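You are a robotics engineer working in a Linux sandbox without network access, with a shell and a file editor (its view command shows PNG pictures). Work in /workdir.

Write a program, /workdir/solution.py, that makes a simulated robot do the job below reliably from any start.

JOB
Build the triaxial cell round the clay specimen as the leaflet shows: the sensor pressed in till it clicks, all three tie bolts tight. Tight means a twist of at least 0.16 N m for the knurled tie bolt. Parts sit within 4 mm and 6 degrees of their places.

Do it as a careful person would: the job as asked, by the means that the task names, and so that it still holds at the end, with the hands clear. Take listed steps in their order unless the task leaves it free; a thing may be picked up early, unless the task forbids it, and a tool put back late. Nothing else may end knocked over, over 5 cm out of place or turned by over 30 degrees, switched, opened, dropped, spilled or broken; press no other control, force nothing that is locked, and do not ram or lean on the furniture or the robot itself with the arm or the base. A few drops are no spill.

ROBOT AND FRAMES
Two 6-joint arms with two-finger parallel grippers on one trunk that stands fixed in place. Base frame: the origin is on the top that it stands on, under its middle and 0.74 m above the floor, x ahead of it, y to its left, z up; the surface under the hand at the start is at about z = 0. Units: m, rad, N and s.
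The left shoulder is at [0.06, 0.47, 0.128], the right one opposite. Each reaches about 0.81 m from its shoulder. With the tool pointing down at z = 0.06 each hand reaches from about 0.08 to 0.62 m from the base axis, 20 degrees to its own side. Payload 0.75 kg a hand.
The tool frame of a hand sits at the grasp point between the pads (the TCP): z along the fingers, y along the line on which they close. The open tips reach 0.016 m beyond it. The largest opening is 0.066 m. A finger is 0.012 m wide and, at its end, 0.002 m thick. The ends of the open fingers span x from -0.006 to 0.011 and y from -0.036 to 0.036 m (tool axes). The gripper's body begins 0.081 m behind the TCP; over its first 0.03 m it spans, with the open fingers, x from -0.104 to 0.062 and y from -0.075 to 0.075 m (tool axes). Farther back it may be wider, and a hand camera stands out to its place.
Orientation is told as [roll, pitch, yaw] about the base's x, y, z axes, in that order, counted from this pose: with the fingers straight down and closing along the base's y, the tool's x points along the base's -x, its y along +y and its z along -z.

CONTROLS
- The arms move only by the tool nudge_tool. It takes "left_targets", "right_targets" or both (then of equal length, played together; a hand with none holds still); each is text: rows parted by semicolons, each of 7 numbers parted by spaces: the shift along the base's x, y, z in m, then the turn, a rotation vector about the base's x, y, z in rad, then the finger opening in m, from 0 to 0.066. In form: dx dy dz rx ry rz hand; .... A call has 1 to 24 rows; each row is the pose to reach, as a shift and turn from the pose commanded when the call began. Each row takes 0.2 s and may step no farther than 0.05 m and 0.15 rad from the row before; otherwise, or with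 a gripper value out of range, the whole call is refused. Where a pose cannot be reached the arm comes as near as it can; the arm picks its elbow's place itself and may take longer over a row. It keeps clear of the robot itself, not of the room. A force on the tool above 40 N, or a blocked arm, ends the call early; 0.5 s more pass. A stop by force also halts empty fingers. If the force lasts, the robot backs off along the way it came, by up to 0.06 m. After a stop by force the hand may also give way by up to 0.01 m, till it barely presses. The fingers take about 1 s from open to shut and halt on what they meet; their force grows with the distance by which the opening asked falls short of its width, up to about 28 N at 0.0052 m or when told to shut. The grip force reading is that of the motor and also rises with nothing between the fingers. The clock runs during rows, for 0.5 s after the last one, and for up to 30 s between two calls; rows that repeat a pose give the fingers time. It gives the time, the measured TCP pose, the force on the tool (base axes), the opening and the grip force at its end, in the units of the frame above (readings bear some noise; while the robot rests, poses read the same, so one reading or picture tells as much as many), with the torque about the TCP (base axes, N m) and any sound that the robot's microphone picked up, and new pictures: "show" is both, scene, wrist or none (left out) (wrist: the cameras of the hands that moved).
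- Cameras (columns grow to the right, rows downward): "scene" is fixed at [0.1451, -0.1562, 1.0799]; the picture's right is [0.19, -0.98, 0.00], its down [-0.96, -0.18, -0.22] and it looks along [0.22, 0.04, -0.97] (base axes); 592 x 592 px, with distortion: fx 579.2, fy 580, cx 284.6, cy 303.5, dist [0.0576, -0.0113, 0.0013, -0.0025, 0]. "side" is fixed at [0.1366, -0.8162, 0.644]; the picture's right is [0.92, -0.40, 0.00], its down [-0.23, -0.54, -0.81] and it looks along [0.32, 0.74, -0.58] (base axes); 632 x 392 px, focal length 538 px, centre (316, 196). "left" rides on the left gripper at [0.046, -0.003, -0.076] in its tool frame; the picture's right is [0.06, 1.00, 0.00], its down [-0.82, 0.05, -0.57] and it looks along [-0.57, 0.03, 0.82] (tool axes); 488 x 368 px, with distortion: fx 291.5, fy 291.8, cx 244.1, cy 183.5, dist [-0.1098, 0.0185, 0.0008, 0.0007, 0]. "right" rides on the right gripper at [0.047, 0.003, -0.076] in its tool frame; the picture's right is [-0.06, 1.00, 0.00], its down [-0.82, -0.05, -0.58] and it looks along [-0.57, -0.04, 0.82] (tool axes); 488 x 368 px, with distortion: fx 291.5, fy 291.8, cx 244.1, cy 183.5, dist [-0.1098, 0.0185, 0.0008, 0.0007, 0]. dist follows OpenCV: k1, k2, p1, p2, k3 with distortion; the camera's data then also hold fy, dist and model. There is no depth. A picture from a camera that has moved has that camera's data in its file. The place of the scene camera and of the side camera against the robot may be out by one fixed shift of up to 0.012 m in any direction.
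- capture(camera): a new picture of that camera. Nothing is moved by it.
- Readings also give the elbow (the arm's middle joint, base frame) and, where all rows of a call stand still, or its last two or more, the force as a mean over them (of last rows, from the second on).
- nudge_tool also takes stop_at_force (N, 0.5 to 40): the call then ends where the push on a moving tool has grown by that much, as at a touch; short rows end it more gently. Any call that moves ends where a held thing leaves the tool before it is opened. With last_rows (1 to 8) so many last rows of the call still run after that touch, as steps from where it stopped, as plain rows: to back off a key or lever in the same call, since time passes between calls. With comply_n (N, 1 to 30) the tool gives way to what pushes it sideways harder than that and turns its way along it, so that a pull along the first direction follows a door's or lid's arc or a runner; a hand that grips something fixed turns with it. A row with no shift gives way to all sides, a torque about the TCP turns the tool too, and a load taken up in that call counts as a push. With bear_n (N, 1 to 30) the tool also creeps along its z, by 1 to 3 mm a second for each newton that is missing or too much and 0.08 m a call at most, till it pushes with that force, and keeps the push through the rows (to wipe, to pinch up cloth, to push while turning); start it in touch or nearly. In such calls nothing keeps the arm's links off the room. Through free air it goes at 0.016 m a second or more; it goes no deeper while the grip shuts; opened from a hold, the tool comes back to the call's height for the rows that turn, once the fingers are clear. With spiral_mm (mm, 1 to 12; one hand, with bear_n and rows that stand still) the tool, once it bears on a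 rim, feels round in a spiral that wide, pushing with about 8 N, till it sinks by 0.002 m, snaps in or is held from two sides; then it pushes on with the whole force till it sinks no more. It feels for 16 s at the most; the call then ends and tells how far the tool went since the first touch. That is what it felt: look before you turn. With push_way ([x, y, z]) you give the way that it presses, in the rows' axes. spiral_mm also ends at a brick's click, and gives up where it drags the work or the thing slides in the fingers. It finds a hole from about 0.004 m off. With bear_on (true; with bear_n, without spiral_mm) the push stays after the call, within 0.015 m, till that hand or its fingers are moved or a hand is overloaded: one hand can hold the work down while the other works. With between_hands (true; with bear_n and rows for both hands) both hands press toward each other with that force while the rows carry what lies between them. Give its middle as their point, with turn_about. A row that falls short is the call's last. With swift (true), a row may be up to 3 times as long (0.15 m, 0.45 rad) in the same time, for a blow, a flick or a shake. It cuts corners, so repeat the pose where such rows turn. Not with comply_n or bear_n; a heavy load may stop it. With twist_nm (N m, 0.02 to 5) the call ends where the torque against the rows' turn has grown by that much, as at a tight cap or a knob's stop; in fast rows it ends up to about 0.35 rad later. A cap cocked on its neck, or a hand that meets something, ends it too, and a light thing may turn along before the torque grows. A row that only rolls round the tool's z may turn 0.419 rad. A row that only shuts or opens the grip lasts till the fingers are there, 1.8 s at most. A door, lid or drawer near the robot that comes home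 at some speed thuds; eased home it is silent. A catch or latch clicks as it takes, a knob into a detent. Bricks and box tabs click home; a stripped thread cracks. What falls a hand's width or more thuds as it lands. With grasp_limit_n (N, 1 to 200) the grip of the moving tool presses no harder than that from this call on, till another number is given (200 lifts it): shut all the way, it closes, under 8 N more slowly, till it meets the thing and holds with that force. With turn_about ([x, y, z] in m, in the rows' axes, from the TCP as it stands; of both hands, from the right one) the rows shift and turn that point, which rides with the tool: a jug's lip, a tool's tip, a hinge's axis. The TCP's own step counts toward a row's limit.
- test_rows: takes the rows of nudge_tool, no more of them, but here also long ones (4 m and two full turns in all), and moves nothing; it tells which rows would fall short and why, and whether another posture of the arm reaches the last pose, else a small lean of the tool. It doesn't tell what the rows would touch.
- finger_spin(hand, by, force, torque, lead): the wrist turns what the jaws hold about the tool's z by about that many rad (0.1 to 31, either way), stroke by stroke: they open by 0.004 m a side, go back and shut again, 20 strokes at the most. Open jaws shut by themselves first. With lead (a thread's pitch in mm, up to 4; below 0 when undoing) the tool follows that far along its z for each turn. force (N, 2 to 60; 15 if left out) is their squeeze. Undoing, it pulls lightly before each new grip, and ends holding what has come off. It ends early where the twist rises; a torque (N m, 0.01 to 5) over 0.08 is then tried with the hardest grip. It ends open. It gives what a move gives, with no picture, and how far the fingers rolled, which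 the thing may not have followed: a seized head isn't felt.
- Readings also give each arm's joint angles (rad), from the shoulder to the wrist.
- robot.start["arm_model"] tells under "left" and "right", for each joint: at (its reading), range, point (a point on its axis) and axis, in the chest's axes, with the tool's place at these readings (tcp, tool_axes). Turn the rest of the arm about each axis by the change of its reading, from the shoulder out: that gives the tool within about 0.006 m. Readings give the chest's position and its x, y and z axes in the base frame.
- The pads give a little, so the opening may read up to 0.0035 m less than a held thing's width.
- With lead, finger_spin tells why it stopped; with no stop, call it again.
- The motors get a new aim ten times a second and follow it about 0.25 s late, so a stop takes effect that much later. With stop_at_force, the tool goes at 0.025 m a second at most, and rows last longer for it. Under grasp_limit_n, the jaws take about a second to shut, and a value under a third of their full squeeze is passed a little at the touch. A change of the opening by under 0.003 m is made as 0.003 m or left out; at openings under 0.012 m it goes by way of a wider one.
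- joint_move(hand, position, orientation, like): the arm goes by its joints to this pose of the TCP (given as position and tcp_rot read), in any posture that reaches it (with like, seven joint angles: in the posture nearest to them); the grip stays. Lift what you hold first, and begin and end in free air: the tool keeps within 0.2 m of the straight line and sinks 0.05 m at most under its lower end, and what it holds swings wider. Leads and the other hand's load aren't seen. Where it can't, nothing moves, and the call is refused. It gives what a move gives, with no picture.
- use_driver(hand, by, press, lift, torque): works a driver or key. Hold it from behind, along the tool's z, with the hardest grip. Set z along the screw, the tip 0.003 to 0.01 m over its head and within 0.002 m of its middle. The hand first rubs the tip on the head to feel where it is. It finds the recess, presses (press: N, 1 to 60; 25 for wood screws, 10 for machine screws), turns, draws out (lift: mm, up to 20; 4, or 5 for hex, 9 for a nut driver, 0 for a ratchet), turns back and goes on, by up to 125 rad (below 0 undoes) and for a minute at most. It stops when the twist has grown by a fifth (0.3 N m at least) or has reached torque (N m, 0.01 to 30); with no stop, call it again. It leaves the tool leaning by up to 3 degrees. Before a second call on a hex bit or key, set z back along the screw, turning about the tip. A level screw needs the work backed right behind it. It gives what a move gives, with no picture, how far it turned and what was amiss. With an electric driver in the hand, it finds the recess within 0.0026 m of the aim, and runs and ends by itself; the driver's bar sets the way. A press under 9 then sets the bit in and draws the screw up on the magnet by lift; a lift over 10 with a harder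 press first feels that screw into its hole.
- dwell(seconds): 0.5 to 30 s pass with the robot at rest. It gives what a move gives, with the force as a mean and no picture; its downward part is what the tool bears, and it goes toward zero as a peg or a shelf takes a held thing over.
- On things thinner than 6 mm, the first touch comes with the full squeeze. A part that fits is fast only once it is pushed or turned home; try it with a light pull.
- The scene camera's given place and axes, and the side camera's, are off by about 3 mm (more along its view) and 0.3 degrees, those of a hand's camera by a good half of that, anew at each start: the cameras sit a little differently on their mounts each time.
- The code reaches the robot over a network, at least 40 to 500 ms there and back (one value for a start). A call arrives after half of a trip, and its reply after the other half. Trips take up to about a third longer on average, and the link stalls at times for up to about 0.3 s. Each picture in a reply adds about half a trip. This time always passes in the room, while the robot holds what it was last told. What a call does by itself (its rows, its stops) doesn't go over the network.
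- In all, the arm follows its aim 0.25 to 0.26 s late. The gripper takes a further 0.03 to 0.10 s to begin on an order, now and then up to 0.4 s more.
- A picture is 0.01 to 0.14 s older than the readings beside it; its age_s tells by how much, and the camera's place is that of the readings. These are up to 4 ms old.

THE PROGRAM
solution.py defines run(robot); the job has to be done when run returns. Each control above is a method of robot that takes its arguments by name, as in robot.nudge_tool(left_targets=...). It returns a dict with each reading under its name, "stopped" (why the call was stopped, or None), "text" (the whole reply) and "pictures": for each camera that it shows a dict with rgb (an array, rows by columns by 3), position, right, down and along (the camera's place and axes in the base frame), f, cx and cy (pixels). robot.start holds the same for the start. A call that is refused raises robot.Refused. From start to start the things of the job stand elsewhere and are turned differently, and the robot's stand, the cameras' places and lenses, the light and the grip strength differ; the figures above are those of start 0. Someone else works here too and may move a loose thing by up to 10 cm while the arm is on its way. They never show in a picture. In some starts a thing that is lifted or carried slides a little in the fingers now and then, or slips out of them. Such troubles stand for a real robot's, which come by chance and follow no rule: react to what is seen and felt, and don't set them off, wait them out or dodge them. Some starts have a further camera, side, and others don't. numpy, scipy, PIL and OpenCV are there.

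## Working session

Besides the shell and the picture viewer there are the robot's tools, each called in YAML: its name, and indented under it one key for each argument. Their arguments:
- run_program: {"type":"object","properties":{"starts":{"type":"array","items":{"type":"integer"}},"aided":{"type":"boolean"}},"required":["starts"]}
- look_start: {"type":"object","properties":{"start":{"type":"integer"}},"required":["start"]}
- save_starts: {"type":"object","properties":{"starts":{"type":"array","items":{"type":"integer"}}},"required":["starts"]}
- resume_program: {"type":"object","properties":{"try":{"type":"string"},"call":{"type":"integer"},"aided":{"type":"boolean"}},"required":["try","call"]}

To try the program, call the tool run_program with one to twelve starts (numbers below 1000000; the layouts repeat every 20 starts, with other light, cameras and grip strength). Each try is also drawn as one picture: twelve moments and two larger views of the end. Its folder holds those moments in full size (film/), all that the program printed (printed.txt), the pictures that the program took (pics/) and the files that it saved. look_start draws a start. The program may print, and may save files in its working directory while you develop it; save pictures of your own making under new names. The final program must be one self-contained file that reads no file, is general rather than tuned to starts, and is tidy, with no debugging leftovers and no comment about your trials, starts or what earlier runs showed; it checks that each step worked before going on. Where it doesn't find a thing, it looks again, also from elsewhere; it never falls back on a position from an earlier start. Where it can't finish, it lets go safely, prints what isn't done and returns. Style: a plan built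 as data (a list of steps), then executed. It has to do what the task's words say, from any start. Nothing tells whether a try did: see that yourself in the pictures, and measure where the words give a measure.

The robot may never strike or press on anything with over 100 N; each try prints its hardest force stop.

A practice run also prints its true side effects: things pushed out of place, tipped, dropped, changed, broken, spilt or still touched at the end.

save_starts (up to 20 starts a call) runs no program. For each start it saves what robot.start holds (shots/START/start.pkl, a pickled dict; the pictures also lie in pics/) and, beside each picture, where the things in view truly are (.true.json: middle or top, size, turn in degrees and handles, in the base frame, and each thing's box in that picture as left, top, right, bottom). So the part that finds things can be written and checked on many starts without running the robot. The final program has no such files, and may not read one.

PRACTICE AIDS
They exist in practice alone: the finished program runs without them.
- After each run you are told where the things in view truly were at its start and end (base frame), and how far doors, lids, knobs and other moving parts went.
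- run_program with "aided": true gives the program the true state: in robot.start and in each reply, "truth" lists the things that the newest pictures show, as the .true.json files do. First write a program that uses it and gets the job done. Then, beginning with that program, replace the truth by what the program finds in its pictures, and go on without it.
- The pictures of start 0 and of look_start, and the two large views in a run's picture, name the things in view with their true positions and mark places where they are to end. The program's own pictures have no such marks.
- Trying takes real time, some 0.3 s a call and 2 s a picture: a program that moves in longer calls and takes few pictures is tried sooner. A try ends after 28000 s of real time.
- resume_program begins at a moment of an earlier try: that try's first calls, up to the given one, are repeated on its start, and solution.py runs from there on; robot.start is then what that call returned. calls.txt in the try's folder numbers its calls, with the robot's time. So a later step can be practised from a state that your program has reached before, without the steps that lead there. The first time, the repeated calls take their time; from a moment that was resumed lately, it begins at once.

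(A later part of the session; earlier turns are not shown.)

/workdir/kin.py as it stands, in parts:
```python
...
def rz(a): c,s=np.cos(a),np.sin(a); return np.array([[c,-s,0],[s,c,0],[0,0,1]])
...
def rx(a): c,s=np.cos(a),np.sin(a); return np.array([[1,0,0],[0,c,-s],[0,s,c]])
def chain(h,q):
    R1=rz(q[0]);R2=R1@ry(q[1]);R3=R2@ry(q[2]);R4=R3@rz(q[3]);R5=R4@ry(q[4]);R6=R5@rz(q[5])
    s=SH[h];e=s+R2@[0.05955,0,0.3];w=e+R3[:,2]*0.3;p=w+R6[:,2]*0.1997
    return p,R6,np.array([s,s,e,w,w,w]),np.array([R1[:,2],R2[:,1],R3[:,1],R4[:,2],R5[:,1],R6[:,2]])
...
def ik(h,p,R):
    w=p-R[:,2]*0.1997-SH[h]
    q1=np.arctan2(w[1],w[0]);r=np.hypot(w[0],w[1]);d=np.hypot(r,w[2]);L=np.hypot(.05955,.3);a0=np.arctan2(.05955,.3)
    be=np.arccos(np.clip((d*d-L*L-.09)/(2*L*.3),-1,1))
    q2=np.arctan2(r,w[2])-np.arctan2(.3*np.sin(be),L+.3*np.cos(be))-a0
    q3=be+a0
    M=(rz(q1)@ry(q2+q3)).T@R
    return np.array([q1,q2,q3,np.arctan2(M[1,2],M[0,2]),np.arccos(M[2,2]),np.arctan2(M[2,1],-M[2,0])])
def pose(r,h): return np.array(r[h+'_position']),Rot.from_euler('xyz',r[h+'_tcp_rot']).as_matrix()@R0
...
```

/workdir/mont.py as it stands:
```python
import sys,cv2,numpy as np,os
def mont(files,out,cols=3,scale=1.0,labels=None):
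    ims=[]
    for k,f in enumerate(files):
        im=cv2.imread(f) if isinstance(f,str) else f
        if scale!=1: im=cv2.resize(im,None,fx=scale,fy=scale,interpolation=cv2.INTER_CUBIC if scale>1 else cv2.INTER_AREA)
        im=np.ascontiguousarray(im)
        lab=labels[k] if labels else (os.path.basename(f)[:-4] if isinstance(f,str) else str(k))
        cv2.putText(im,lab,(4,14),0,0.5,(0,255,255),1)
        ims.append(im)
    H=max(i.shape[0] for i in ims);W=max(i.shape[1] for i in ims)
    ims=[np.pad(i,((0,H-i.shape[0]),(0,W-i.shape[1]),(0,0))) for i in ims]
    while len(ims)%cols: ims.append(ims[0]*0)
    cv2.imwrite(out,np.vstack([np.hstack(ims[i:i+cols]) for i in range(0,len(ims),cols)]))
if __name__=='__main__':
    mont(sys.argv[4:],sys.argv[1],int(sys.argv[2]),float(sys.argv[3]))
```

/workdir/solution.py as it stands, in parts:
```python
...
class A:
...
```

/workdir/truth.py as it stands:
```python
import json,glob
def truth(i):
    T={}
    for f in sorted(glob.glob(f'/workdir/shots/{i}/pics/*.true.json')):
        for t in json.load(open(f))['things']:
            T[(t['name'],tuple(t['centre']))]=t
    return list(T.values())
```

View /workdir/v/a.png

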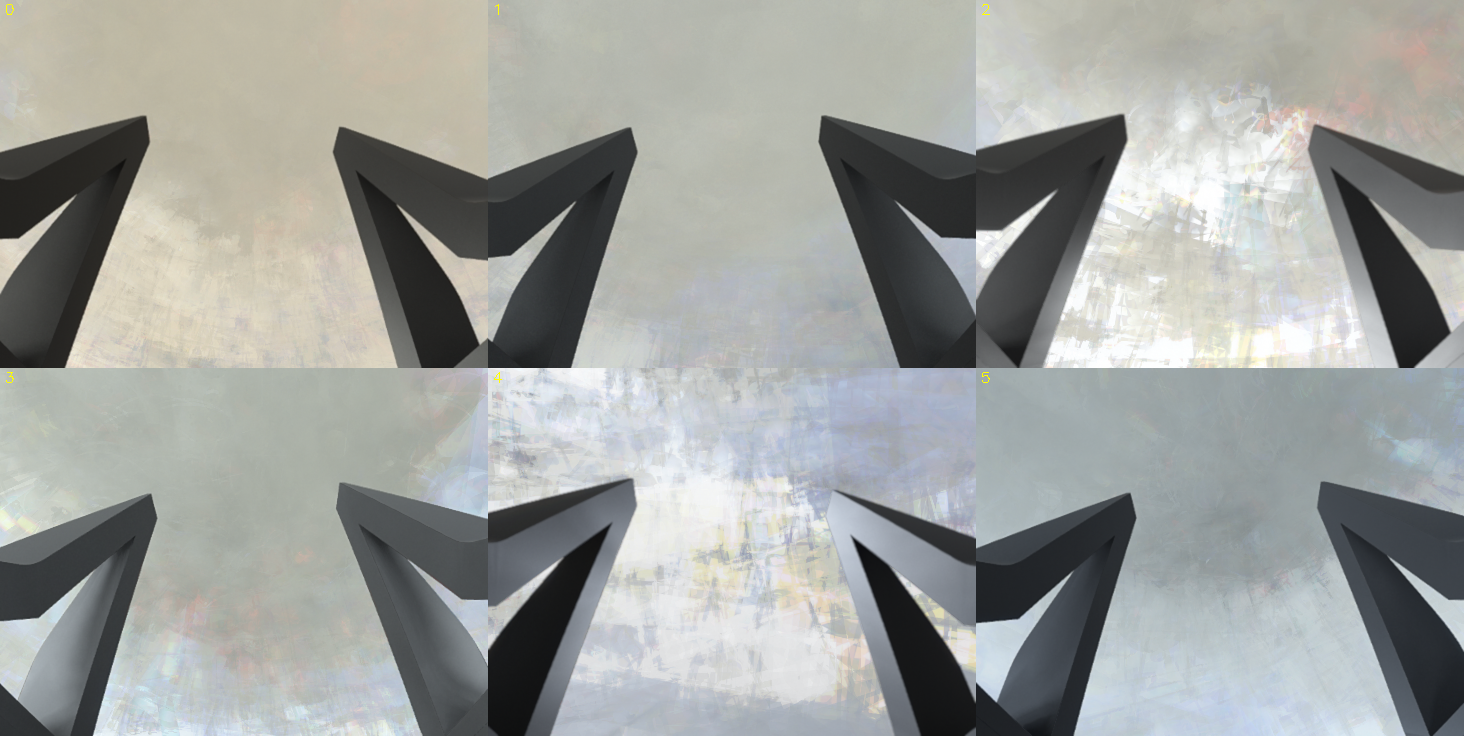

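```bash
cd /workdir; cat > vis0.py <<'E'
# offline toolkit for geometry calibration
import numpy as np,cv2
from scipy.spatial.transform import Rotation as Rot
from kin import *
def T(R=np.eye(3),p=(0,0,0)):
    M=np.eye(4);M[:3,:3]=R;M[:3,3]=p;return M
def app(M,P): return P@M[:3,:3].T+M[:3,3]
def inv(M): return T(M[:3,:3].T,-M[:3,:3].T@M[:3,3])
def ortho(R): u,_,v=np.linalg.svd(R);return u@v
def expm(x): return T(Rot.from_rotvec(x[3:]).as_matrix(),x[:3])
def logm(M): return np.r_[M[:3,3],Rot.from_matrix(M[:3,:3]).as_rotvec()]
FING={'left':[[(-20,156),(147,115),(151,142),(63,380),(-20,380)],[(510,190),(338,126),(332,152),(402,380),(510,380)]],
      'right':[[(-20,188),(143,126),(150,152),(79,380),(-20,380)],[(510,162),(333,114),(330,143),(420,380),(510,380)]]}
class View:
    def __init__(s,pic,name):
        s.name=name;s.rgb=pic['rgb'];s.h,s.w=s.rgb.shape[:2]
        s.read=T(ortho(np.array([pic['right'],pic['down'],pic['along']]).T),pic['position']);s.pose=s.read.copy()
        s.f=np.array([pic['f'],pic.get('fy',pic['f'])]);s.c=np.array([pic['cx'],pic['cy']]);s.dist=np.array(pic.get('dist',np.zeros(5)),float)
        m=np.zeros((s.h,s.w),np.uint8)
        for p in FING.get(name,[]): cv2.fillPoly(m,[np.array(p,np.int32)],1)
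        m=cv2.dilate(m,np.ones((13,13),np.uint8));m[:3]=m[-3:]=1;m[:,:3]=m[:,-3:]=1
        s.free=m==0
    def img(s): return cv2.GaussianBlur(s.rgb.astype(np.float32),(0,0),0.6)
    def proj(s,P,pose=None):
        M=s.pose if pose is None else pose
        C=(P-M[:3,3])@M[:3,:3];z=np.maximum(C[...,2],1e-3);x=np.clip(C[...,0]/z,-1.5,1.5);y=np.clip(C[...,1]/z,-1.5,1.5)
        k1,k2,p1,p2,k3=s.dist;r=x*x+y*y;g=1+r*(k1+r*(k2+r*k3))
        return np.stack([x*g+2*p1*x*y+p2*(r+2*x*x),y*g+p1*(r+2*y*y)+2*p2*x*y],-1)*s.f+s.c
    def ray(s,uv):
        K=np.array([[s.f[0],0,s.c[0]],[0,s.f[1],s.c[1]],[0,0,1]])
        x=cv2.undistortPoints(np.array(uv,float).reshape(-1,1,2),K,s.dist)[:,0]
        return np.c_[x,np.ones(len(x))]@s.pose[:3,:3].T
    def ok(s,uv):
        u=np.clip(np.round(uv[:,0]).astype(int),0,s.w-1);v=np.clip(np.round(uv[:,1]).astype(int),0,s.h-1)
        return s.free[v,u]
# primitive: ('c',x,y,z0,z1,r,flags) flags: t top rim, b bottom rim, s sides, o occludes ; ('l',p0,p1)
G0=dict(R=75,H=20,ri=47,rin=9,zi=32,rch=5.3,gas=31,sp=25.5,zsp=28,ped=17.5,arm=15,armL=128,armH=20,py=103,pr=11,pz=34,pch=6.7,
  hR=57,hz0=6,hz=18,hb=13,hch=6.5,slotw=3.5,slot0=43,tube=30,tubei=26,capc=6,bh=14,bz=160,bs=3,ramh=10,ramz=60,rams=5,
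  sr=11.75,sy0=-8,sy1=22,sc=-16,sn=5,st=17.5,clay=17.5,cap=17.5)
def shapes(g):
    g={k:v/1000 for k,v in g.items()};globals().update({'_'+k:v for k,v in g.items()})
    c=lambda z0,z1,r,f,x=0,y=0:('c',x,y,z0,z1,r,f)
    l=lambda a,b:('l',np.array(a,float),np.array(b,float))
    base=[c(0,_H,_R,'to'),c(_H,_H,_gas,'t'),c(_H,_zsp,_sp,'o'),c(_zsp,.042,_ped,'to')]
    for k in range(3):
        x,y,_=rz(k*2*np.pi/3)@[0,_ri,0]
        base+=[c(_H,_zi,_rin,'to',x,y),c(_zi,_zi,_rch,'t',x,y)]
    base+=[c(_armH,_pz,_pr,'to',0,-_py),c(_pz,_pz,_pch,'t',0,-_py)]
    base+=[l([s*_arm,-.08,_armH],[s*_arm,-_armL+.002,_armH]) for s in(-1,1)]+[l([-.013,-_armL,_armH],[.013,-_armL,_armH])]
    head=[c(_hz0,_hz,_hR,'tbo'),c(_hz,.036,_hb,'to'),c(.036,.036,_hch,'t')]
    for k in range(3):
        Q=rz(k*2*np.pi/3)
        head+=[l(Q@[s*_slotw,_slot0+.002,_hz],Q@[s*_slotw,_hR-.002,_hz]) for s in(-1,1)]+[l(Q@[-.0015,_slot0,_hz],Q@[.0015,_slot0,_hz])]
    return dict(base=base,head=head,stone=[c(0,.008,_st,'to')],clay=[c(0,.07,_clay,'tbso')],cap=[c(0,.016,_cap,'tbo'),c(.016,.016,_capc,'t')],
      tube=[c(0,.132,_tube,'tbs')],bolt=[c(_bz,.174,_bh,'tso'),c(.045,.14,_bs,'s')],ram=[c(_ramz,.075,_ramh,'tso'),c(0,_ramz,_rams,'so')],
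      sensor=[c(_sy0,_sy1,_sr,'tbso'),c(_sc,_sy0,_sr,'o'),c(-.03,_sc,_sn,'so')])
def samples(prims,eye,counts=None,fpx=290):
    P=[];D=[];K=[];cn=[]
    for i,p in enumerate(prims):
        if p[0]=='l':
            L=np.linalg.norm(p[2]-p[1]);n=counts[i] if counts else int(np.clip(L*fpx/np.linalg.norm(eye-p[1])/3,2,20));cn.append(n)
            t=(np.arange(n)+.5)/n;P.append(p[1]+t[:,None]*(p[2]-p[1]));D.append(np.tile((p[2]-p[1])/L,(n,1)));K+=[(i,0)]*n;continue
        _,x,y,z0,z1,r,f=p;e=eye-[x,y,0];d=np.linalg.norm(e-[0,0,z1]);rho=np.hypot(e[0],e[1]);az=np.arctan2(e[1],e[0])
        n=counts[i] if counts else int(np.clip(2*np.pi*r*fpx/d/3,8,90));cn.append(n)
        a=az+(np.arange(n)+.5)/n*2*np.pi;U=np.c_[np.cos(a),np.sin(a),0*a];V=np.c_[-np.sin(a),np.cos(a),0*a]
        for ch,z,k in(('t',z1,1),('b',z0,2)):
            if ch in f: P.append([x,y,z]+r*U);D.append(V);K+=[(i,k)]*n
        if 's' in f:
            m=int(np.clip(n*(z1-z0)/r/8,2,20)) if 0 else 8
            for sg in(-1,1):
                b=az+sg*np.arccos(min(r/rho,1));zz=z0+(z1-z0)*(np.arange(m)+.7)/(m+.4)
                P.append(np.c_[np.full(m,x+r*np.cos(b)),np.full(m,y+r*np.sin(b)),zz]);D.append(np.tile([0,0,1.],(m,1)));K+=[(i,3 if rho>1.3*r else -1)]*m
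    return np.vstack(P),np.vstack(D),np.array(K),cn
def hidden(P,eye,prims,grow):
    out=np.zeros(len(P),bool);d=eye-P
    for p in prims:
        if p[0]!='c' or 'o' not in p[6]: continue
        _,x,y,z0,z1,r,f=p;r=r+grow;z0-=grow;z1+=grow
        with np.errstate(all='ignore'):
            ta=(z0-P[:,2])/d[:,2];tb=(z1-P[:,2])/d[:,2]
        lo=np.maximum(np.minimum(ta,tb),0);hi=np.minimum(np.maximum(ta,tb),1)
        o=P[:,:2]-[x,y];t=np.clip(-(o*d[:,:2]).sum(1)/((d[:,:2]**2).sum(1)+1e-12),lo,hi)
        out|=(lo<hi)&(np.linalg.norm(o+t[:,None]*d[:,:2],axis=1)<r)
    return out
def visible(v,objs,S,i):
    kind,M=objs[i];eye=app(inv(M),v.pose[:3,3])
    P,D,K,cn=samples(S[kind],eye,fpx=v.f[0]);W=app(M,P)
    uv=v.proj(W);keep=v.ok(uv)&(K[:,1]>=0)&((W-v.pose[:3,3])@v.pose[:3,2]>0.03)
    if keep.any():
        keep&=~hidden(P,eye,S[kind],-0.0002)
        for j,(k2,M2) in enumerate(objs):
            if j!=i and keep.any():
                I=inv(M2);keep&=~hidden(app(I,W),app(I,v.pose[:3,3]),S[k2] if k2!='tube' else [('c',0,0,0,.132,.03,'o')],0.003)
        if kind=='base': keep&=~((K[:,0]==0)&(P[:,1]<0)&(abs(P[:,0])<.018))
    t=v.proj(app(M,P+D*1e-4))-uv;t/=np.linalg.norm(t,axis=1)[:,None]+1e-12
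    return dict(P=P,W=W,uv=uv,n=np.c_[t[:,1],-t[:,0]],keep=keep,cn=cn,K=K,eye=eye)
def search(img,uv,n,rng):
    s=np.arange(-rng-1.5,rng+1.6,.5);t=np.c_[-n[:,1],n[:,0]];prof=0
    for o in(-1,0,1):
        X=(uv[:,None]+o*t[:,None]+s[None,:,None]*n[:,None]).astype(np.float32)
        prof=prof+cv2.remap(img,X[...,0],X[...,1],cv2.INTER_LINEAR,borderMode=cv2.BORDER_REPLICATE)/3
    d=prof[:,2:]-prof[:,:-2];m=d.mean(2,keepdims=True);g=np.sqrt(m[...,0]**2+3*((d-m)**2).sum(2));s=s[1:-1]
    peak=(g[:,1:-1]>=g[:,2:])&(g[:,1:-1]>g[:,:-2])
    sc=np.where(peak,g[:,1:-1]*np.exp(-.5*(s[1:-1]/(rng*.8))**2),0);k=sc.argmax(1)+1;i=np.arange(len(k))
    a,b,c=g[i,k-1],g[i,k],g[i,k+1]
    return s[k]+.25*(a-c)/np.minimum(a-2*b+c,-1e-6),np.where(sc.max(1)>0,b,0)
def coarse(v,img,uv,n,R):
    gx=cv2.Sobel(img,-1,1,0)/8;gy=cv2.Sobel(img,-1,0,1)/8;E=[]
    for k in range(8):
        d=gx*np.cos(k*np.pi/8)+gy*np.sin(k*np.pi/8);m=d.mean(2,keepdims=True);E.append(np.sqrt(m[...,0]**2+3*((d-m)**2).sum(2)))
    E=np.array(E);E=np.clip(E-.75*np.roll(E,4,0),0,12)*v.free
    E=np.array([cv2.GaussianBlur(e,(0,0),1.0) for e in E.astype(np.float32)]);pad=R+60;E=np.pad(E,((0,0),(pad,pad),(pad,pad)))
    b=np.round(np.arctan2(n[:,1],n[:,0])/(np.pi/8)).astype(int)%8;best=(-1,);c=uv.mean(0)
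    for th in np.radians([-4,-2,0,2,4]):
      for sc in(.96,.98,1,1.02,1.04):
        Q=sc*rz(th)[:2,:2];p=np.round((uv-c)@Q.T+c).astype(int)+pad;A=np.zeros((2*R+1,2*R+1),np.float32)
        for (x,y),k in zip(p,b): A+=E[k,y-R:y+R+1,x-R:x+R+1]
        y,x=np.unravel_index(A.argmax(),A.shape)
        if A[y,x]>best[0]: best=(A[y,x],(uv-c)@Q.T+c+[x-R,y-R])
    return best[0]/len(uv),best[1]
def jcam(v,W,n):
    u0=v.proj(W);return np.stack([((v.proj(W,v.pose@expm(e*1e-5))-u0)*n).sum(1)/1e-5 for e in np.eye(6)],1)
def draw(v,objs,S,sc=2):
    im=cv2.resize(v.rgb[...,::-1],None,fx=sc,fy=sc,interpolation=cv2.INTER_CUBIC)
    for i in range(len(objs)):
        o=visible(v,objs,S,i)
        for u in o['uv'][o['keep']]: cv2.circle(im,tuple(np.round(((u+.5)*sc-.5)*16).astype(int)),14,(0,255,0),-1,cv2.LINE_AA,4)
    return im
NM={'triaxial cell base':'base','porous stone':'stone','clay specimen':'clay','loading cap':'cap','clear tube':'tube','head plate':'head','loading ram':'ram','pressure sensor':'sensor','knurled tie bolt':'bolt'}
def from_truth(Tr):
    objs=[]
    for t in Tr:
        if t['name'] not in NM: continue
        k=NM[t['name']];R=rz(np.radians(t['yaw']));p=np.array(t['centre'],float)
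        if k=='sensor': R=R@rx(np.pi/2)
        else: p[2]=t['foot_top_z'][0]
        if k=='base': p=p+R@[0,.0265,0]
        objs.append((k,T(R,p)))
    return objs
def localise(v,objs,S,R=30):
    img=v.img();Sg=np.diag([1/.01]*3+[1/.06]*3)**2
    def gather(kinds=None):
        O=[visible(v,objs,S,i) for i in range(len(objs)) if objs[i][0] not in('tube','ram')]
        return [np.vstack([o[k][o['keep']] for o in O]) for k in('W','uv','n')]
    W,uv,n=gather()
    if len(W)<30: return 0
    sc,tg=coarse(v,img,uv,n,R)
    for it in range(3):
        J=np.vstack([jcam(v,W,np.tile(e,(len(W),1))) for e in np.eye(2)])/10;r=(tg-v.proj(W)).T.ravel()/10
        v.pose=v.pose@expm(np.linalg.solve(J.T@J+Sg,J.T@r-Sg@logm(inv(v.read)@v.pose)))
    for rng in(5,4,3,3,2,2):
        W,uv,n=gather()
        if len(W)<30: return 0
        d,g=search(img,uv,n,rng);J=jcam(v,W,n);x=np.zeros(6)
        for it in range(4):
            w=np.clip((g-3)/10,0,1)/(1+((d-J@x)/(rng*.3))**2)
            x=np.linalg.solve(J.T@(J*w[:,None])+Sg,J.T@(w*d)-Sg@logm(inv(v.read)@v.pose))
        v.pose=v.pose@expm(x)
    return np.mean((abs(d-J@x)<1)&(g>4))
E
cat > g1.py <<'E'
from vis0 import *
from truth import truth
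from mont import mont
import pickle
S=shapes(G0);objs=from_truth(truth(0));ims=[]
L=pickle.load(open('runs/002_start0/log.pkl','rb'))
for k in(2,4,6,9,12,19):
    c,l,r=L[k];v=View(r['pictures'][c],c);print(localise(v,objs,S),logm(inv(v.read)@v.pose).round(3));ims.append(draw(v,objs,S))
mont(ims,'v/a.png',2,0.85)
E
python3 g1.py
```

```text
0.7852564102564102 [-0.005  0.004 -0.006  0.07   0.049  0.063]
0.5933852140077821 [ 0.001 -0.    -0.004 -0.01   0.028  0.065]
0.6514745308310992 [-0.003  0.002 -0.007 -0.005 -0.019  0.093]
0.7738095238095238 [ 0.005  0.003 -0.005  0.083 -0.028  0.06 ]
0.9615384615384616 [ 0.006 -0.005 -0.002 -0.031  0.025  0.082]
0.6398104265402843 [ 0.002  0.002 -0.002  0.022  0.003  0.003]
```

View /workdir/v/a.png

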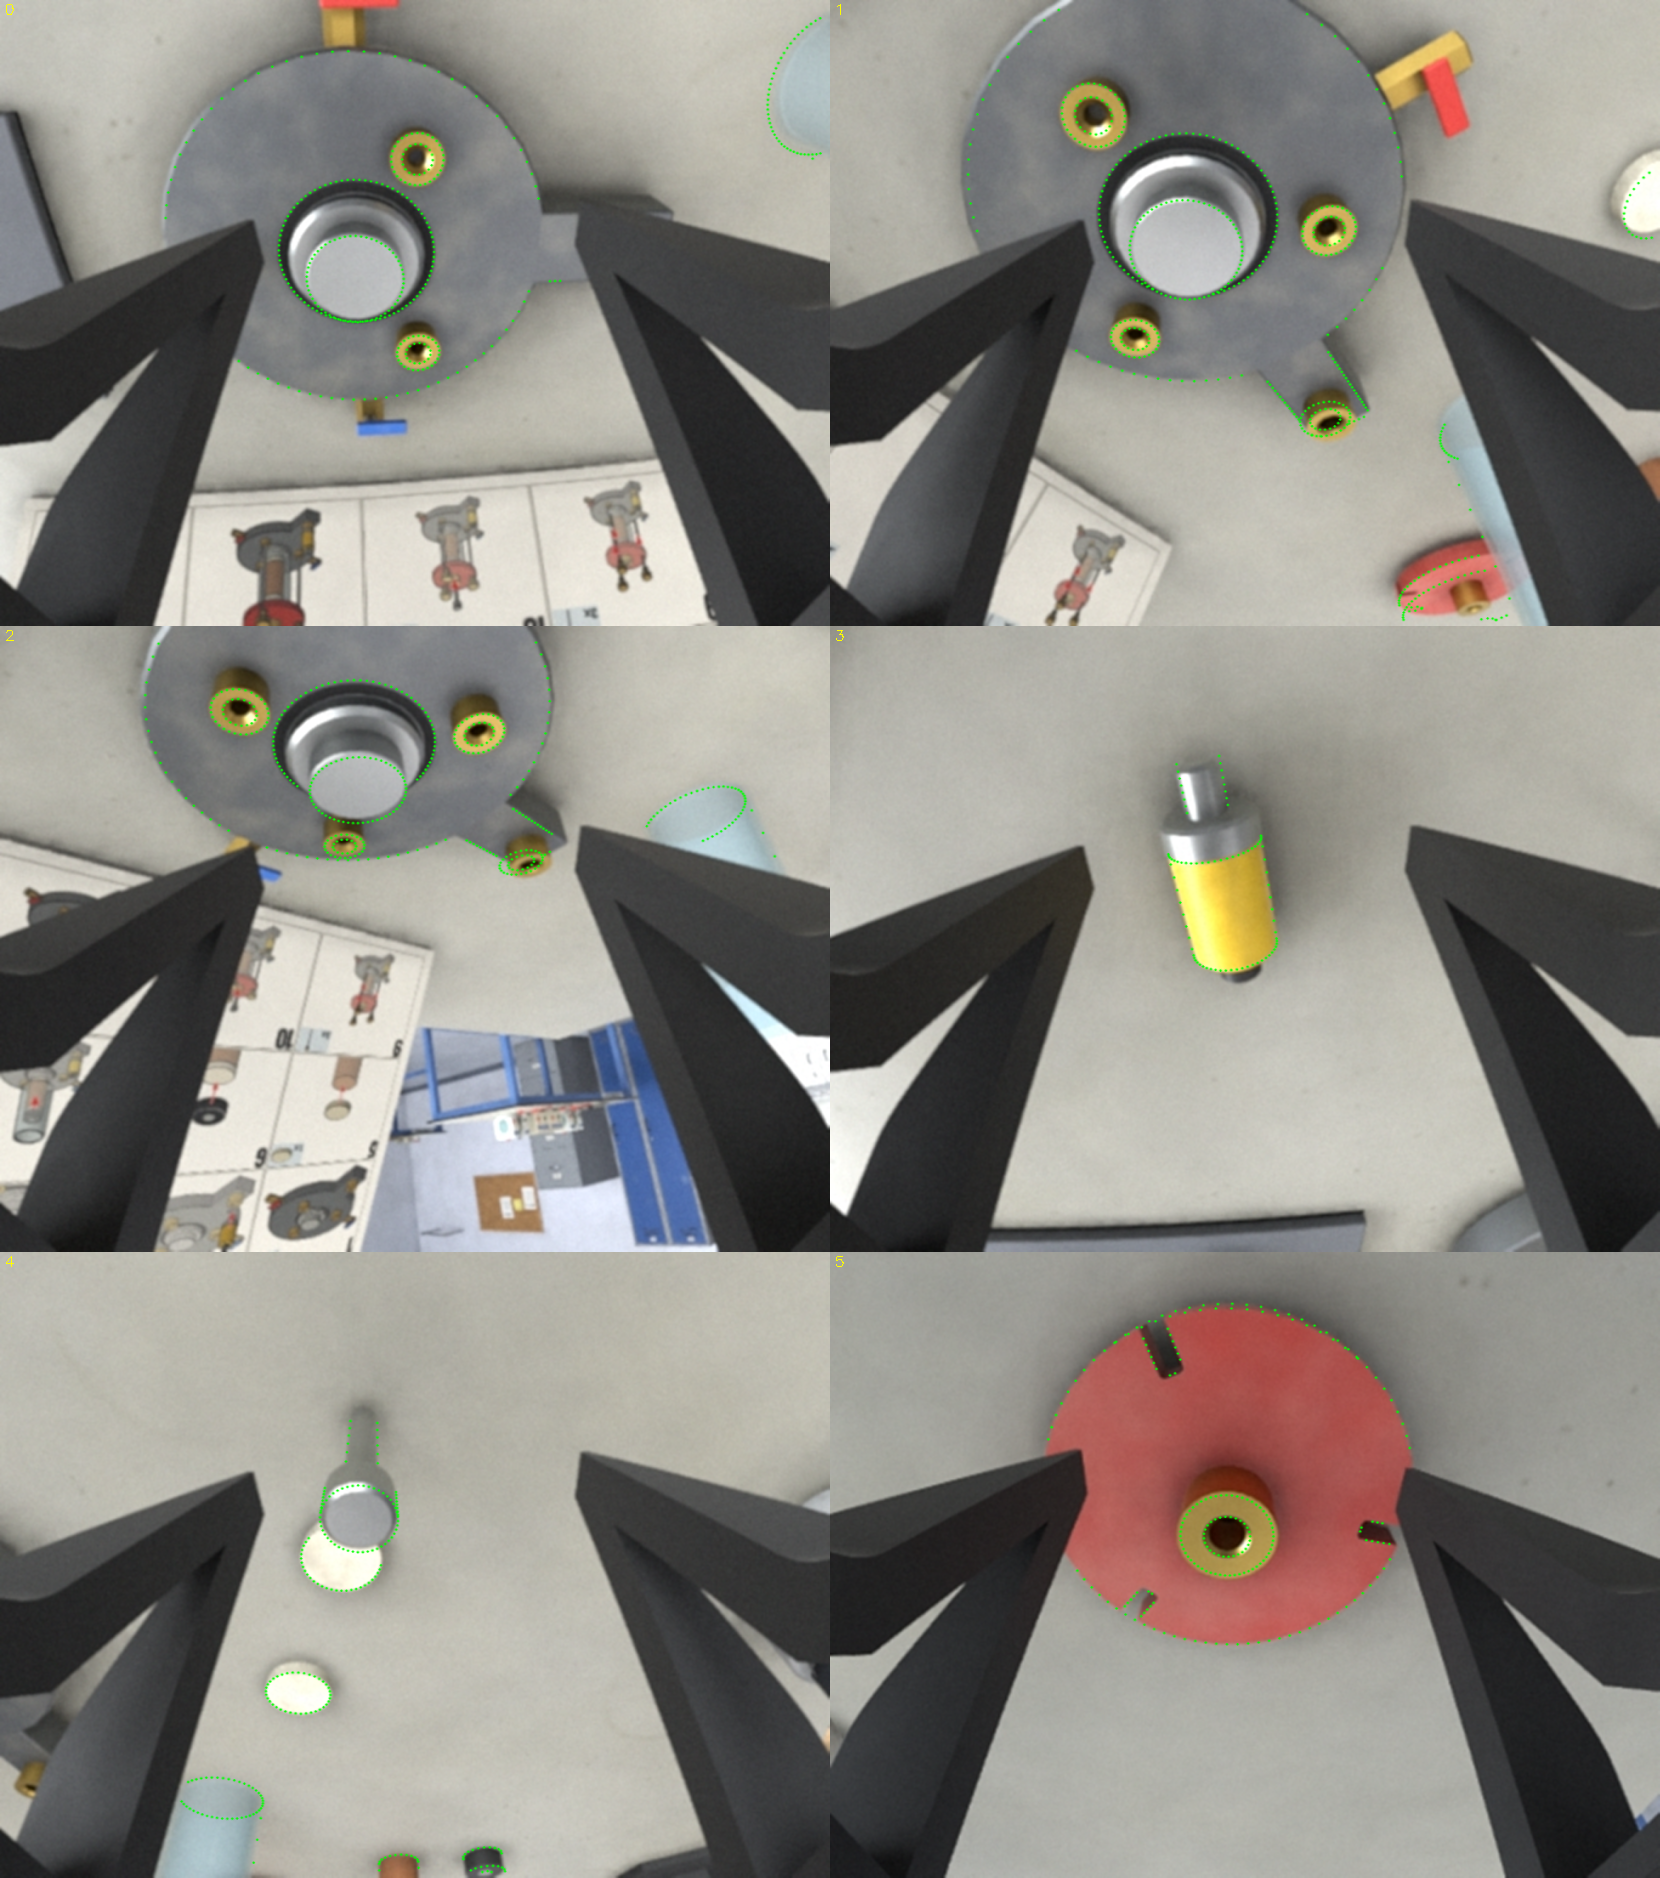

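```bash
cd /workdir; cat > ba.py <<'E'
import os;os.environ['OPENBLAS_NUM_THREADS']='1'
from vis0 import *
from truth import truth
import pickle,time
np.set_printoptions(precision=3,suppress=True,linewidth=200)
G=dict(G0);S=shapes(G);sets=[]
for run,s in(('002',0),('003',1),('003',7),('003',16)):
    L=pickle.load(open(f'runs/{run}_start{s}/log.pkl','rb'))
    L=[e[1:] for e in L[1] if e[0]=='cap'] if run=='003' else L
    objs=from_truth(truth(s));V=[]
    for c,l,r in L:
        if c=='scene': continue
        v=View(r['pictures'][c],c);v.last=l;v.q=localise(v,objs,S,40)
        if v.q>0.5: V.append(v)
    print(s,len(V),len(L),flush=True)
    sets.append((s,objs,[M.copy() for k,M in objs],V))
keys=list(G)
def dep(kind):
    out=[]
    for k in keys:
        g=dict(G);g[k]+=.01;a=samples(shapes(g)[kind],np.array([.1,.1,.2]));b=samples(shapes(G)[kind],np.array([.1,.1,.2]),a[3])
        if abs(a[0]-b[0]).max()>1e-9: out.append(k)
    return out
DEP={k:dep(k) for k in S}
for it in range(7):
    S=shapes(G);Sk={}
    for k in keys: g=dict(G);g[k]+=.01;Sk[k]=shapes(g)
    nk=len(keys);N=nk+sum(6*len(o) for _,o,_,_ in sets);H=np.zeros((N,N));b=np.zeros(N);off=nk;back=[];stat={}
    for k in range(nk): H[k,k]+=1/2**2;b[k]+=(G0[keys[k]]-G[keys[k]])/2**2
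    for s,objs,o0,V in sets:
        for i,(k,M) in enumerate(objs):
            sg=np.array([.0005,.0005,.00005,1e-4,1e-4,.01])
            if k=='bolt': sg=np.array([.002,.002,.0001,.02,.02,.01])
            if k=='sensor': sg=np.array([.0005,.0003,.0005,1e-4,.01,.01])
            a=off+6*i;H[a:a+6,a:a+6]+=np.diag(sg**-2);b[a:a+6]-=logm(inv(o0[i])@M)/sg**2
        for v in V:
            img=v.img();Js=[];ds=[];ws=[]
            for i,(k,M) in enumerate(objs):
                o=visible(v,objs,S,i);m=o['keep']
                if m.sum()<6: continue
                P,W,uv,n=[o[x][m] for x in('P','W','uv','n')];rng=3 if it<3 else 2
                d,g=search(img,uv,n,rng);J=np.zeros((len(P),N+6));J[:,N:]=jcam(v,W,n)
                for c,e in enumerate(np.eye(6)): J[:,off+6*i+c]=((v.proj(app(M@expm(e*1e-5),P))-uv)*n).sum(1)/1e-5
                for key in DEP[k]: J[:,keys.index(key)]=((v.proj(app(M,samples(Sk[key][k],o['eye'],o['cn'])[0][m]))-uv)*n).sum(1)/.01
                w=np.clip((g-3)/10,0,1)/(1+(d/(.8 if it<3 else .4))**2)/0.5**2
                Js.append(J);ds.append(d);ws.append(w)
                for kk,dd,gg in zip(o['K'][m],d,g): stat.setdefault((k,*kk),[]).append((dd,gg))
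            if not Js: v.q=0;continue
            J=np.vstack(Js);d=np.concatenate(ds);w=np.concatenate(ws);use=np.flatnonzero(J.any(0));Ju=J[:,use]
            A=Ju.T@(Ju*w[:,None]);c=Ju.T@(w*d);Sg=np.diag([1/.01]*3+[1/.06]*3)**2
            A[-6:,-6:]+=Sg;c[-6:]-=Sg@logm(inv(v.read)@v.pose);Ci=np.linalg.inv(A[-6:,-6:]);v.info=A[-6:,-6:];v.q=np.mean(abs(d)<.7);u=use[:-6]
            H[np.ix_(u,u)]+=A[:-6,:-6]-A[:-6,-6:]@Ci@A[-6:,:-6];b[u]+=c[:-6]-A[:-6,-6:]@Ci@c[-6:]
            back.append((v,u,Ci,A[-6:,:-6],c[-6:]))
        off+=6*len(objs)
    x=np.linalg.solve(H,b)
    for k,key in enumerate(keys): G[key]+=x[k]
    off=nk
    for s,objs,o0,V in sets:
        for i,(k,M) in enumerate(objs): objs[i]=(k,M@expm(x[off+6*i:off+6*i+6]))
        off+=6*len(objs)
    for v,u,Ci,A,c in back: v.pose=v.pose@expm(Ci@(c-A@x[u]))
    print(it,np.mean([v.q for v,*_ in back]),flush=True)
print({k:round(float(v),2) for k,v in G.items()})
for k,v in sorted(stat.items()):
    v=np.array(v);print(k[0],int(k[1]),int(k[2]),len(v),'med %.2f mad %.2f g %.0f'%(np.median(v[:,0]),np.median(abs(v[:,0])),np.median(v[:,1])),end=' | ')
pickle.dump((G,sets),open('ba.pkl','wb'))
E
time python3 ba.py
```

```text
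0 26 29
1 91 93
7 92 93
16 90 93
0 0.6181454726600007
1 0.716149266760652
2 0.7413107537711698
3 0.7678108583371902
4 0.770978235783348
5 0.7733169423547804
6 0.7742052314528302
{'R': 74.49, 'H': 23.41, 'ri': 46.0, 'rin': 9.06, 'zi': 34.11, 'rch': 4.19, 'gas': 30.1, 'sp': 25.5, 'zsp': 28.0, 'ped': 17.5, 'arm': 15.06, 'armL': 127.6, 'armH': 23.9, 'py': 105.77, 'pr': 8.93, 'pz': 35.79, 'pch': 6.94, 'hR': 56.76, 'hz0': 6.18, 'hz': 18.05, 'hb': 13.95, 'hch': 5.84, 'slotw': 3.41, 'slot0': 42.71, 'tube': 29.56, 'tubei': 26.0, 'capc': 5.98, 'bh': 13.76, 'bz': 160.0, 'bs': 2.7, 'ramh': 9.66, 'ramz': 60.0, 'rams': 4.63, 'sr': 11.15, 'sy0': -9.71, 'sy1': 21.91, 'sc': -16.0, 'sn': 3.24, 'st': 17.46, 'clay': 17.21, 'cap': 17.0}
base 0 1 15648 med 0.02 mad 0.35 g 18 | base 1 1 7850 med 0.06 mad 0.35 g 21 | base 3 1 5501 med -0.01 mad 0.27 g 27 | base 4 1 2441 med 0.02 mad 0.20 g 32 | base 5 1 1513 med 0.20 mad 0.61 g 34 | base 6 1 2701 med -0.03 mad 0.16 g 34 | base 7 1 1584 med 0.15 mad 0.69 g 34 | base 8 1 3019 med 0.01 mad 0.19 g 35 | base 9 1 1768 med 0.15 mad 0.63 g 36 | base 10 1 2818 med 0.57 mad 1.11 g 31 | base 11 1 2079 med -0.35 mad 0.93 g 31 | base 12 0 1893 med -0.10 mad 0.34 g 16 | base 13 0 2033 med -0.39 mad 0.73 g 28 | base 14 0 1065 med 0.02 mad 0.36 g 16 | bolt 0 1 5371 med -0.01 mad 0.39 g 35 | bolt 0 3 4488 med 0.01 mad 0.23 g 24 | bolt 1 3 5293 med -0.01 mad 0.16 g 35 | cap 0 1 1959 med -0.03 mad 0.40 g 26 | cap 0 2 1026 med 0.17 mad 0.23 g 31 | cap 1 1 816 med 0.03 mad 0.12 g 32 | clay 0 1 2976 med 0.04 mad 0.19 g 27 | clay 0 2 1524 med 0.10 mad 0.14 g 25 | clay 0 3 1891 med 0.01 mad 0.11 g 31 | head 0 1 6571 med -0.02 mad 0.12 g 33 | head 0 2 3177 med 0.03 mad 0.13 g 36 | head 1 1 1708 med 0.03 mad 0.13 g 24 | head 2 1 843 med 0.06 mad 0.57 g 35 | head 3 0 190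 med -0.03 mad 0.15 g 31 | head 4 0 185 med 0.01 mad 0.16 g 31 | head 5 0 176 med -0.04 mad 0.12 g 25 | head 6 0 234 med 0.09 mad 0.14 g 25 | head 7 0 236 med 0.00 mad 0.13 g 24 | head 8 0 226 med 0.03 mad 0.24 g 15 | head 9 0 149 med 0.07 mad 0.17 g 29 | head 10 0 171 med -0.10 mad 0.14 g 31 | head 11 0 136 med 0.02 mad 0.10 g 27 | ram 0 1 1758 med 0.03 mad 0.52 g 22 | ram 0 3 2083 med -0.01 mad 0.27 g 22 | ram 1 3 1773 med 0.03 mad 0.16 g 24 | sensor 0 1 1416 med 0.20 mad 0.51 g 35 | sensor 0 2 1030 med -0.02 mad 0.22 g 39 | sensor 0 3 2077 med -0.04 mad 0.26 g 41 | sensor 2 3 1723 med 0.05 mad 0.86 g 28 | stone 0 1 4149 med -0.00 mad 0.12 g 33 | tube 0 1 4133 med -0.09 mad 0.33 g 9 | tube 0 2 5683 med 0.28 mad 0.55 g 6 | tube 0 3 1654 med 0.04 mad 0.47 g 9 | 
real	1m36.960s
user	1m34.881s
sys	0m2.039s
```

```bash
cd /workdir; cat > arm1.py <<'E'
import os;os.environ['OPENBLAS_NUM_THREADS']='1'
from vis0 import *
import pickle
np.set_printoptions(precision=1,suppress=True,linewidth=200)
G,sets=pickle.load(open('ba.pkl','rb'))
MASS=dict()
def grav(h,q):
    p,R,pts,ax=chain(h,q);e=pts[2];w=pts[3]
    # point masses: upper arm, forearm, hand
    ms=[(0.8,(pts[0]+e)/2,2),(0.9,(e+w)/2,4),(1.0,w+R[:,2]*.09,6)]
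    t=np.zeros(6)
    for m,c,n in ms:
        t[:n]+=np.cross(ax[:n],c-pts[:n])@[0,0,-9.81*m]
    return t
DATA=[]
for s,objs,o0,V in sets:
    for h in('left','right'):
        Vs=[v for v in V if v.name==h and v.q>.6 and np.sqrt(np.diag(np.linalg.inv(v.info)))[3:].max()<0.003]
        if len(Vs)<8: continue
        X=np.mean([inv(T(*pose(v.last,h)[::-1]))@v.read for v in Vs],0);X[:3,:3]=ortho(X[:3,:3])
        rows=[]
        for v in Vs:
            Tr=v.read@inv(X);Tt=v.pose@inv(X);q=ik(h,Tr[:3,3],Tr[:3,:3]);qt=ik(h,Tt[:3,3],Tt[:3,:3])
            rows.append((q,qt-q,np.r_[Tt[:3,3]-Tr[:3,3],Rot.from_matrix(Tt[:3,:3]@Tr[:3,:3].T).as_rotvec()],Tr,v))
        DATA.append((s,h,X,rows))
        E=np.array([r[2] for r in rows]);D=np.array([r[1] for r in rows])
        print(s,h,len(Vs),'cart mean',E.mean(0)*1000,'sd',E.std(0)*1000,'joint med',np.median(D,0)*1000,'sd',np.median(abs(D-np.median(D,0)),0)*1480)
        if s==1 and h=='right':
            print(X*1000)
            for r in rows[:22]: print(r[0]*10,r[1]*1000,r[2]*1000,r[3][:3,3]*1000)
pickle.dump([(s,h,X,[(*r[:4],r[4].info,r[4].pose,r[4].last) for r in rows]) for s,h,X,rows in DATA],open('arm.pkl','wb'))
E
python3 arm1.py
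```

```text
0 left 9 cart mean [-1.   3.4  2.1 14.  19.2  0.3] sd [0.6 1.4 0.4 4.4 2.3 2.8] joint med [  5.8   3.6 -12.9  -6.9  33.1   6.2] sd [1.8 2.8 3.6 1.5 0.8 2.7]
0 right 9 cart mean [ -6.    2.2   2.1  69.4  35.5 -27.4] sd [ 3.3  3.5  2.4 16.  23.5 20. ] joint med [-26.6 -24.4  30.3  83.1 -22.1  -4.5] sd [8.  6.9 8.2 4.5 9.  4.9]
1 left 45 cart mean [ -3.4  -0.2   0.5 -18.4  14.   12.5] sd [1.3 0.7 1.4 7.  6.5 5.4] joint med [  0.2 -14.7  15.8 -21.9 -14.1 -17.6] sd [ 4.5  7.9 13.6  3.1  7.8  7.4]
1 right 33 cart mean [ -3.3  -0.8   5.1  54.8  39.  -18. ] sd [ 3.1  2.4  2.  19.2 22.8  5.5] joint med [-41.   -4.8  -6.9  73.7  24.4  -8.8] sd [ 9.7 13.   9.1  3.6  8.   8. ]
[[ -58.6 -816.9 -573.8   46.1]
 [ 998.3  -47.8  -33.8    2.5]
 [   0.2 -574.8  818.3  -75.9]
 [   0.     0.     0.  1000. ]]
[ 9.7  2.9 11.4 -0.7 18.8 -6.5] [-30.  -15.7   9.5  75.7  12.3   2. ] [ -5.2  -3.5   3.8  38.3  64.4 -21.9] [ 301.7 -142.4  242.5]
[ 9.6  2.3 12.6 -0.5 18.3 -6.8] [-34.3 -11.9   6.4  78.1  12.5  -4.6] [ -4.3  -2.9   3.2  40.6  67.8 -23.5] [ 292.5 -156.7  233.8]
[11.   7.4  3.6 -0.8 21.9  1.8] [-23.7 -38.8  59.6  75.7 -16.5  13.9] [-3.2 -4.2  3.5 27.2 59.5 -3. ] [292.4 -45.9 249. ]
[ 7.6 -1.8 16.2  0.4 16.2  0.3] [-13.8  -8.8 -13.   65.2  28.2  23.8] [ -9.4   2.9   7.3  42.8  51.  -26.2] [ 286.3 -244.4  273.9]
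[ 7.3 -1.7 16.9  0.6 15.6  0.3] [-30.9  -8.6  -3.4  76.1  18.    1. ] [ -6.1   1.7   5.1  53.4  54.3 -25.9] [ 290.  -247.7  249.9]
[ 8.9 -4.9 18.4  1.6 16.6 -8.8] [-55.1 -12.1  -3.7  83.4  29.4 -21. ] [-6.7 -2.1  6.3 43.5 64.5 -9.8] [ 179.9 -272.3  292. ]
[ -1.1  -2.3  16.6   3.   15.9 -26.5] [-43.3  12.5 -21.5  72.4  32.1  -8.4] [  0.9   0.    7.   70.9   9.4 -14.2] [ 374.7 -443.6  287.5]
[ 9.1 -5.7 20.2 -1.2 16.1 -4.8] [-40.5 -13.6  -3.7  77.4  20.8 -11.2] [ -9.3   0.2   2.3  44.7  61.7 -20.7] [ 203.1 -325.6  252. ]
[ -2.8  -5.3  20.1   3.8  16.3 -17.4] [-50.    7.4 -10.7  74.7  29.9 -16.6] [  1.2   3.2   7.6  75.   -5.2 -16.1] [ 274.7 -454.5  257.6]
[ -1.8  -6.2  20.4   3.6  16.6 -16.4] [-59.    6.2 -10.2  77.7  32.6 -24.1] [  0.2   3.5   7.6  75.8   1.  -12.3] [ 249.9 -433.   264.8]
[ -1.4   0.5  14.    2.   17.7 -27.9] [-38.4  13.9 -24.9  69.7  30.7  -5. ] [  0.9  -0.9   5.7  70.5   6.9 -17.3] [ 418.  -479.4  267.3]
[ -1.   -2.9  18.5   2.3  15.2 -22.8] [-46.7   7.3 -12.8  75.   27.1 -15.2] [  0.4   1.2   5.6  75.6   7.1 -24. ] [ 347.  -454.   241.4]
[ -1.3  -3.   18.2   2.7  15.9 -23. ] [-46.1   9.1 -16.1  73.1  29.8 -12.5] [  0.7   1.2   6.6  73.9   6.2 -20.7] [ 339.1 -454.7  257.5]
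[13.8 -1.2 15.6 -3.3 17.5  2.3] [-22.5 -14.4   2.7  73.6  14.1   8.9] [ -8.2  -4.6  -0.4  15.4  71.3 -25.2] [ 181.1 -178.6  282.8]
[13.6 -0.6 15.  -2.3 15.8 -2. ] [-21.8 -16.5   5.5  72.7  15.3  10.3] [ -7.7  -5.2   1.   14.3  72.3 -24.7] [ 181.4 -125.4  278.7]
[  4.2  -2.2  16.9   1.5  17.1 -14.3] [-45.4  -4.8  -4.7  76.2  25.2 -13.1] [ -4.    0.4   5.8  65.   41.1 -19.8] [ 306.  -327.2  266.6]
[  4.3  -2.   16.6   1.7  17.6 -14. ] [-45.5  -5.8  -2.4  76.1  23.6 -12.5] [ -4.    0.1   5.8  65.3  41.3 -20. ] [ 301.8 -322.7  269.8]
[  4.6  -0.4  15.8   2.4  16.8 -13.7] [-41.   -5.1  -3.3  76.1  24.4  -8.6] [ -2.9  -0.4   7.2  64.   43.9 -23. ] [ 336.7 -281.   247.7]
[  4.8  -2.8  17.1   1.   16.  -13.7] [-47.6  -8.1   0.1  81.5  21.7 -15.5] [ -5.1  -0.1   4.1  65.3  45.  -17.3] [ 311.5 -315.4  278.5]
[  4.4  -3.3  17.7   1.2  15.3 -13.9] [-48.6  -3.2  -6.3  82.1  25.9 -17.2] [ -4.    0.7   4.7  66.3  43.7 -17.2] [ 312.6 -326.2  272.7]
[  3.1  -1.8  16.4   2.6  16.6 -10.5] [-41.2  -5.4  -4.   76.9  24.4  -8.8] [ -3.6   0.9   7.2  69.2  32.6 -17.1] [ 336.7 -327.7  272.6]
[13.   3.4  9.2 -0.8 19.6  8. ] [-18.5  -2.9  -8.8  67.9  18.1  14. ] [ -5.4  -1.7   3.3  11.8  62.8 -11.8] [187.4 -64.1 285.8]
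7 left 44 cart mean [ -2.3  -0.5   1.9   0.  -14.7  -1.9] sd [1.7 1.5 1.4 6.9 3.8 3.3] joint med [-12.9  -3.4  -3.9  18.2  -2.3  -9.7] sd [ 4.8  9.1 12.7  8.4 14.   5.8]
7 right 45 cart mean [-2.   0.6  2.   5.3  7.4 52.8] sd [ 1.3  1.1  1.2 14.2 10.   3.1] joint med [ -0.2   1.1  -8.1  12.4   7.3 -51.9] sd [4.6 6.  6.3 2.3 3.8 4.4]
16 left 21 cart mean [ -0.6  -2.1   3.  -27.1  28.6  62.4] sd [ 0.9  2.3  2.7 24.7 16.2  9.6] joint med [ -2.5 -17.3  23.9  -9.  -35.4 -62. ] sd [ 3.7  9.8 23.8  9.4 11.1 17.3]
16 right 46 cart mean [ -4.    5.1   3.2  20.1 -34.3   4.2] sd [2.6 3.1 1.6 9.4 5.5 7.7] joint med [ 21.5 -19.8  13.9 -11.  -36.1  10.1] sd [10.6 10.4 10.4  6.7  7.6 10. ]
```

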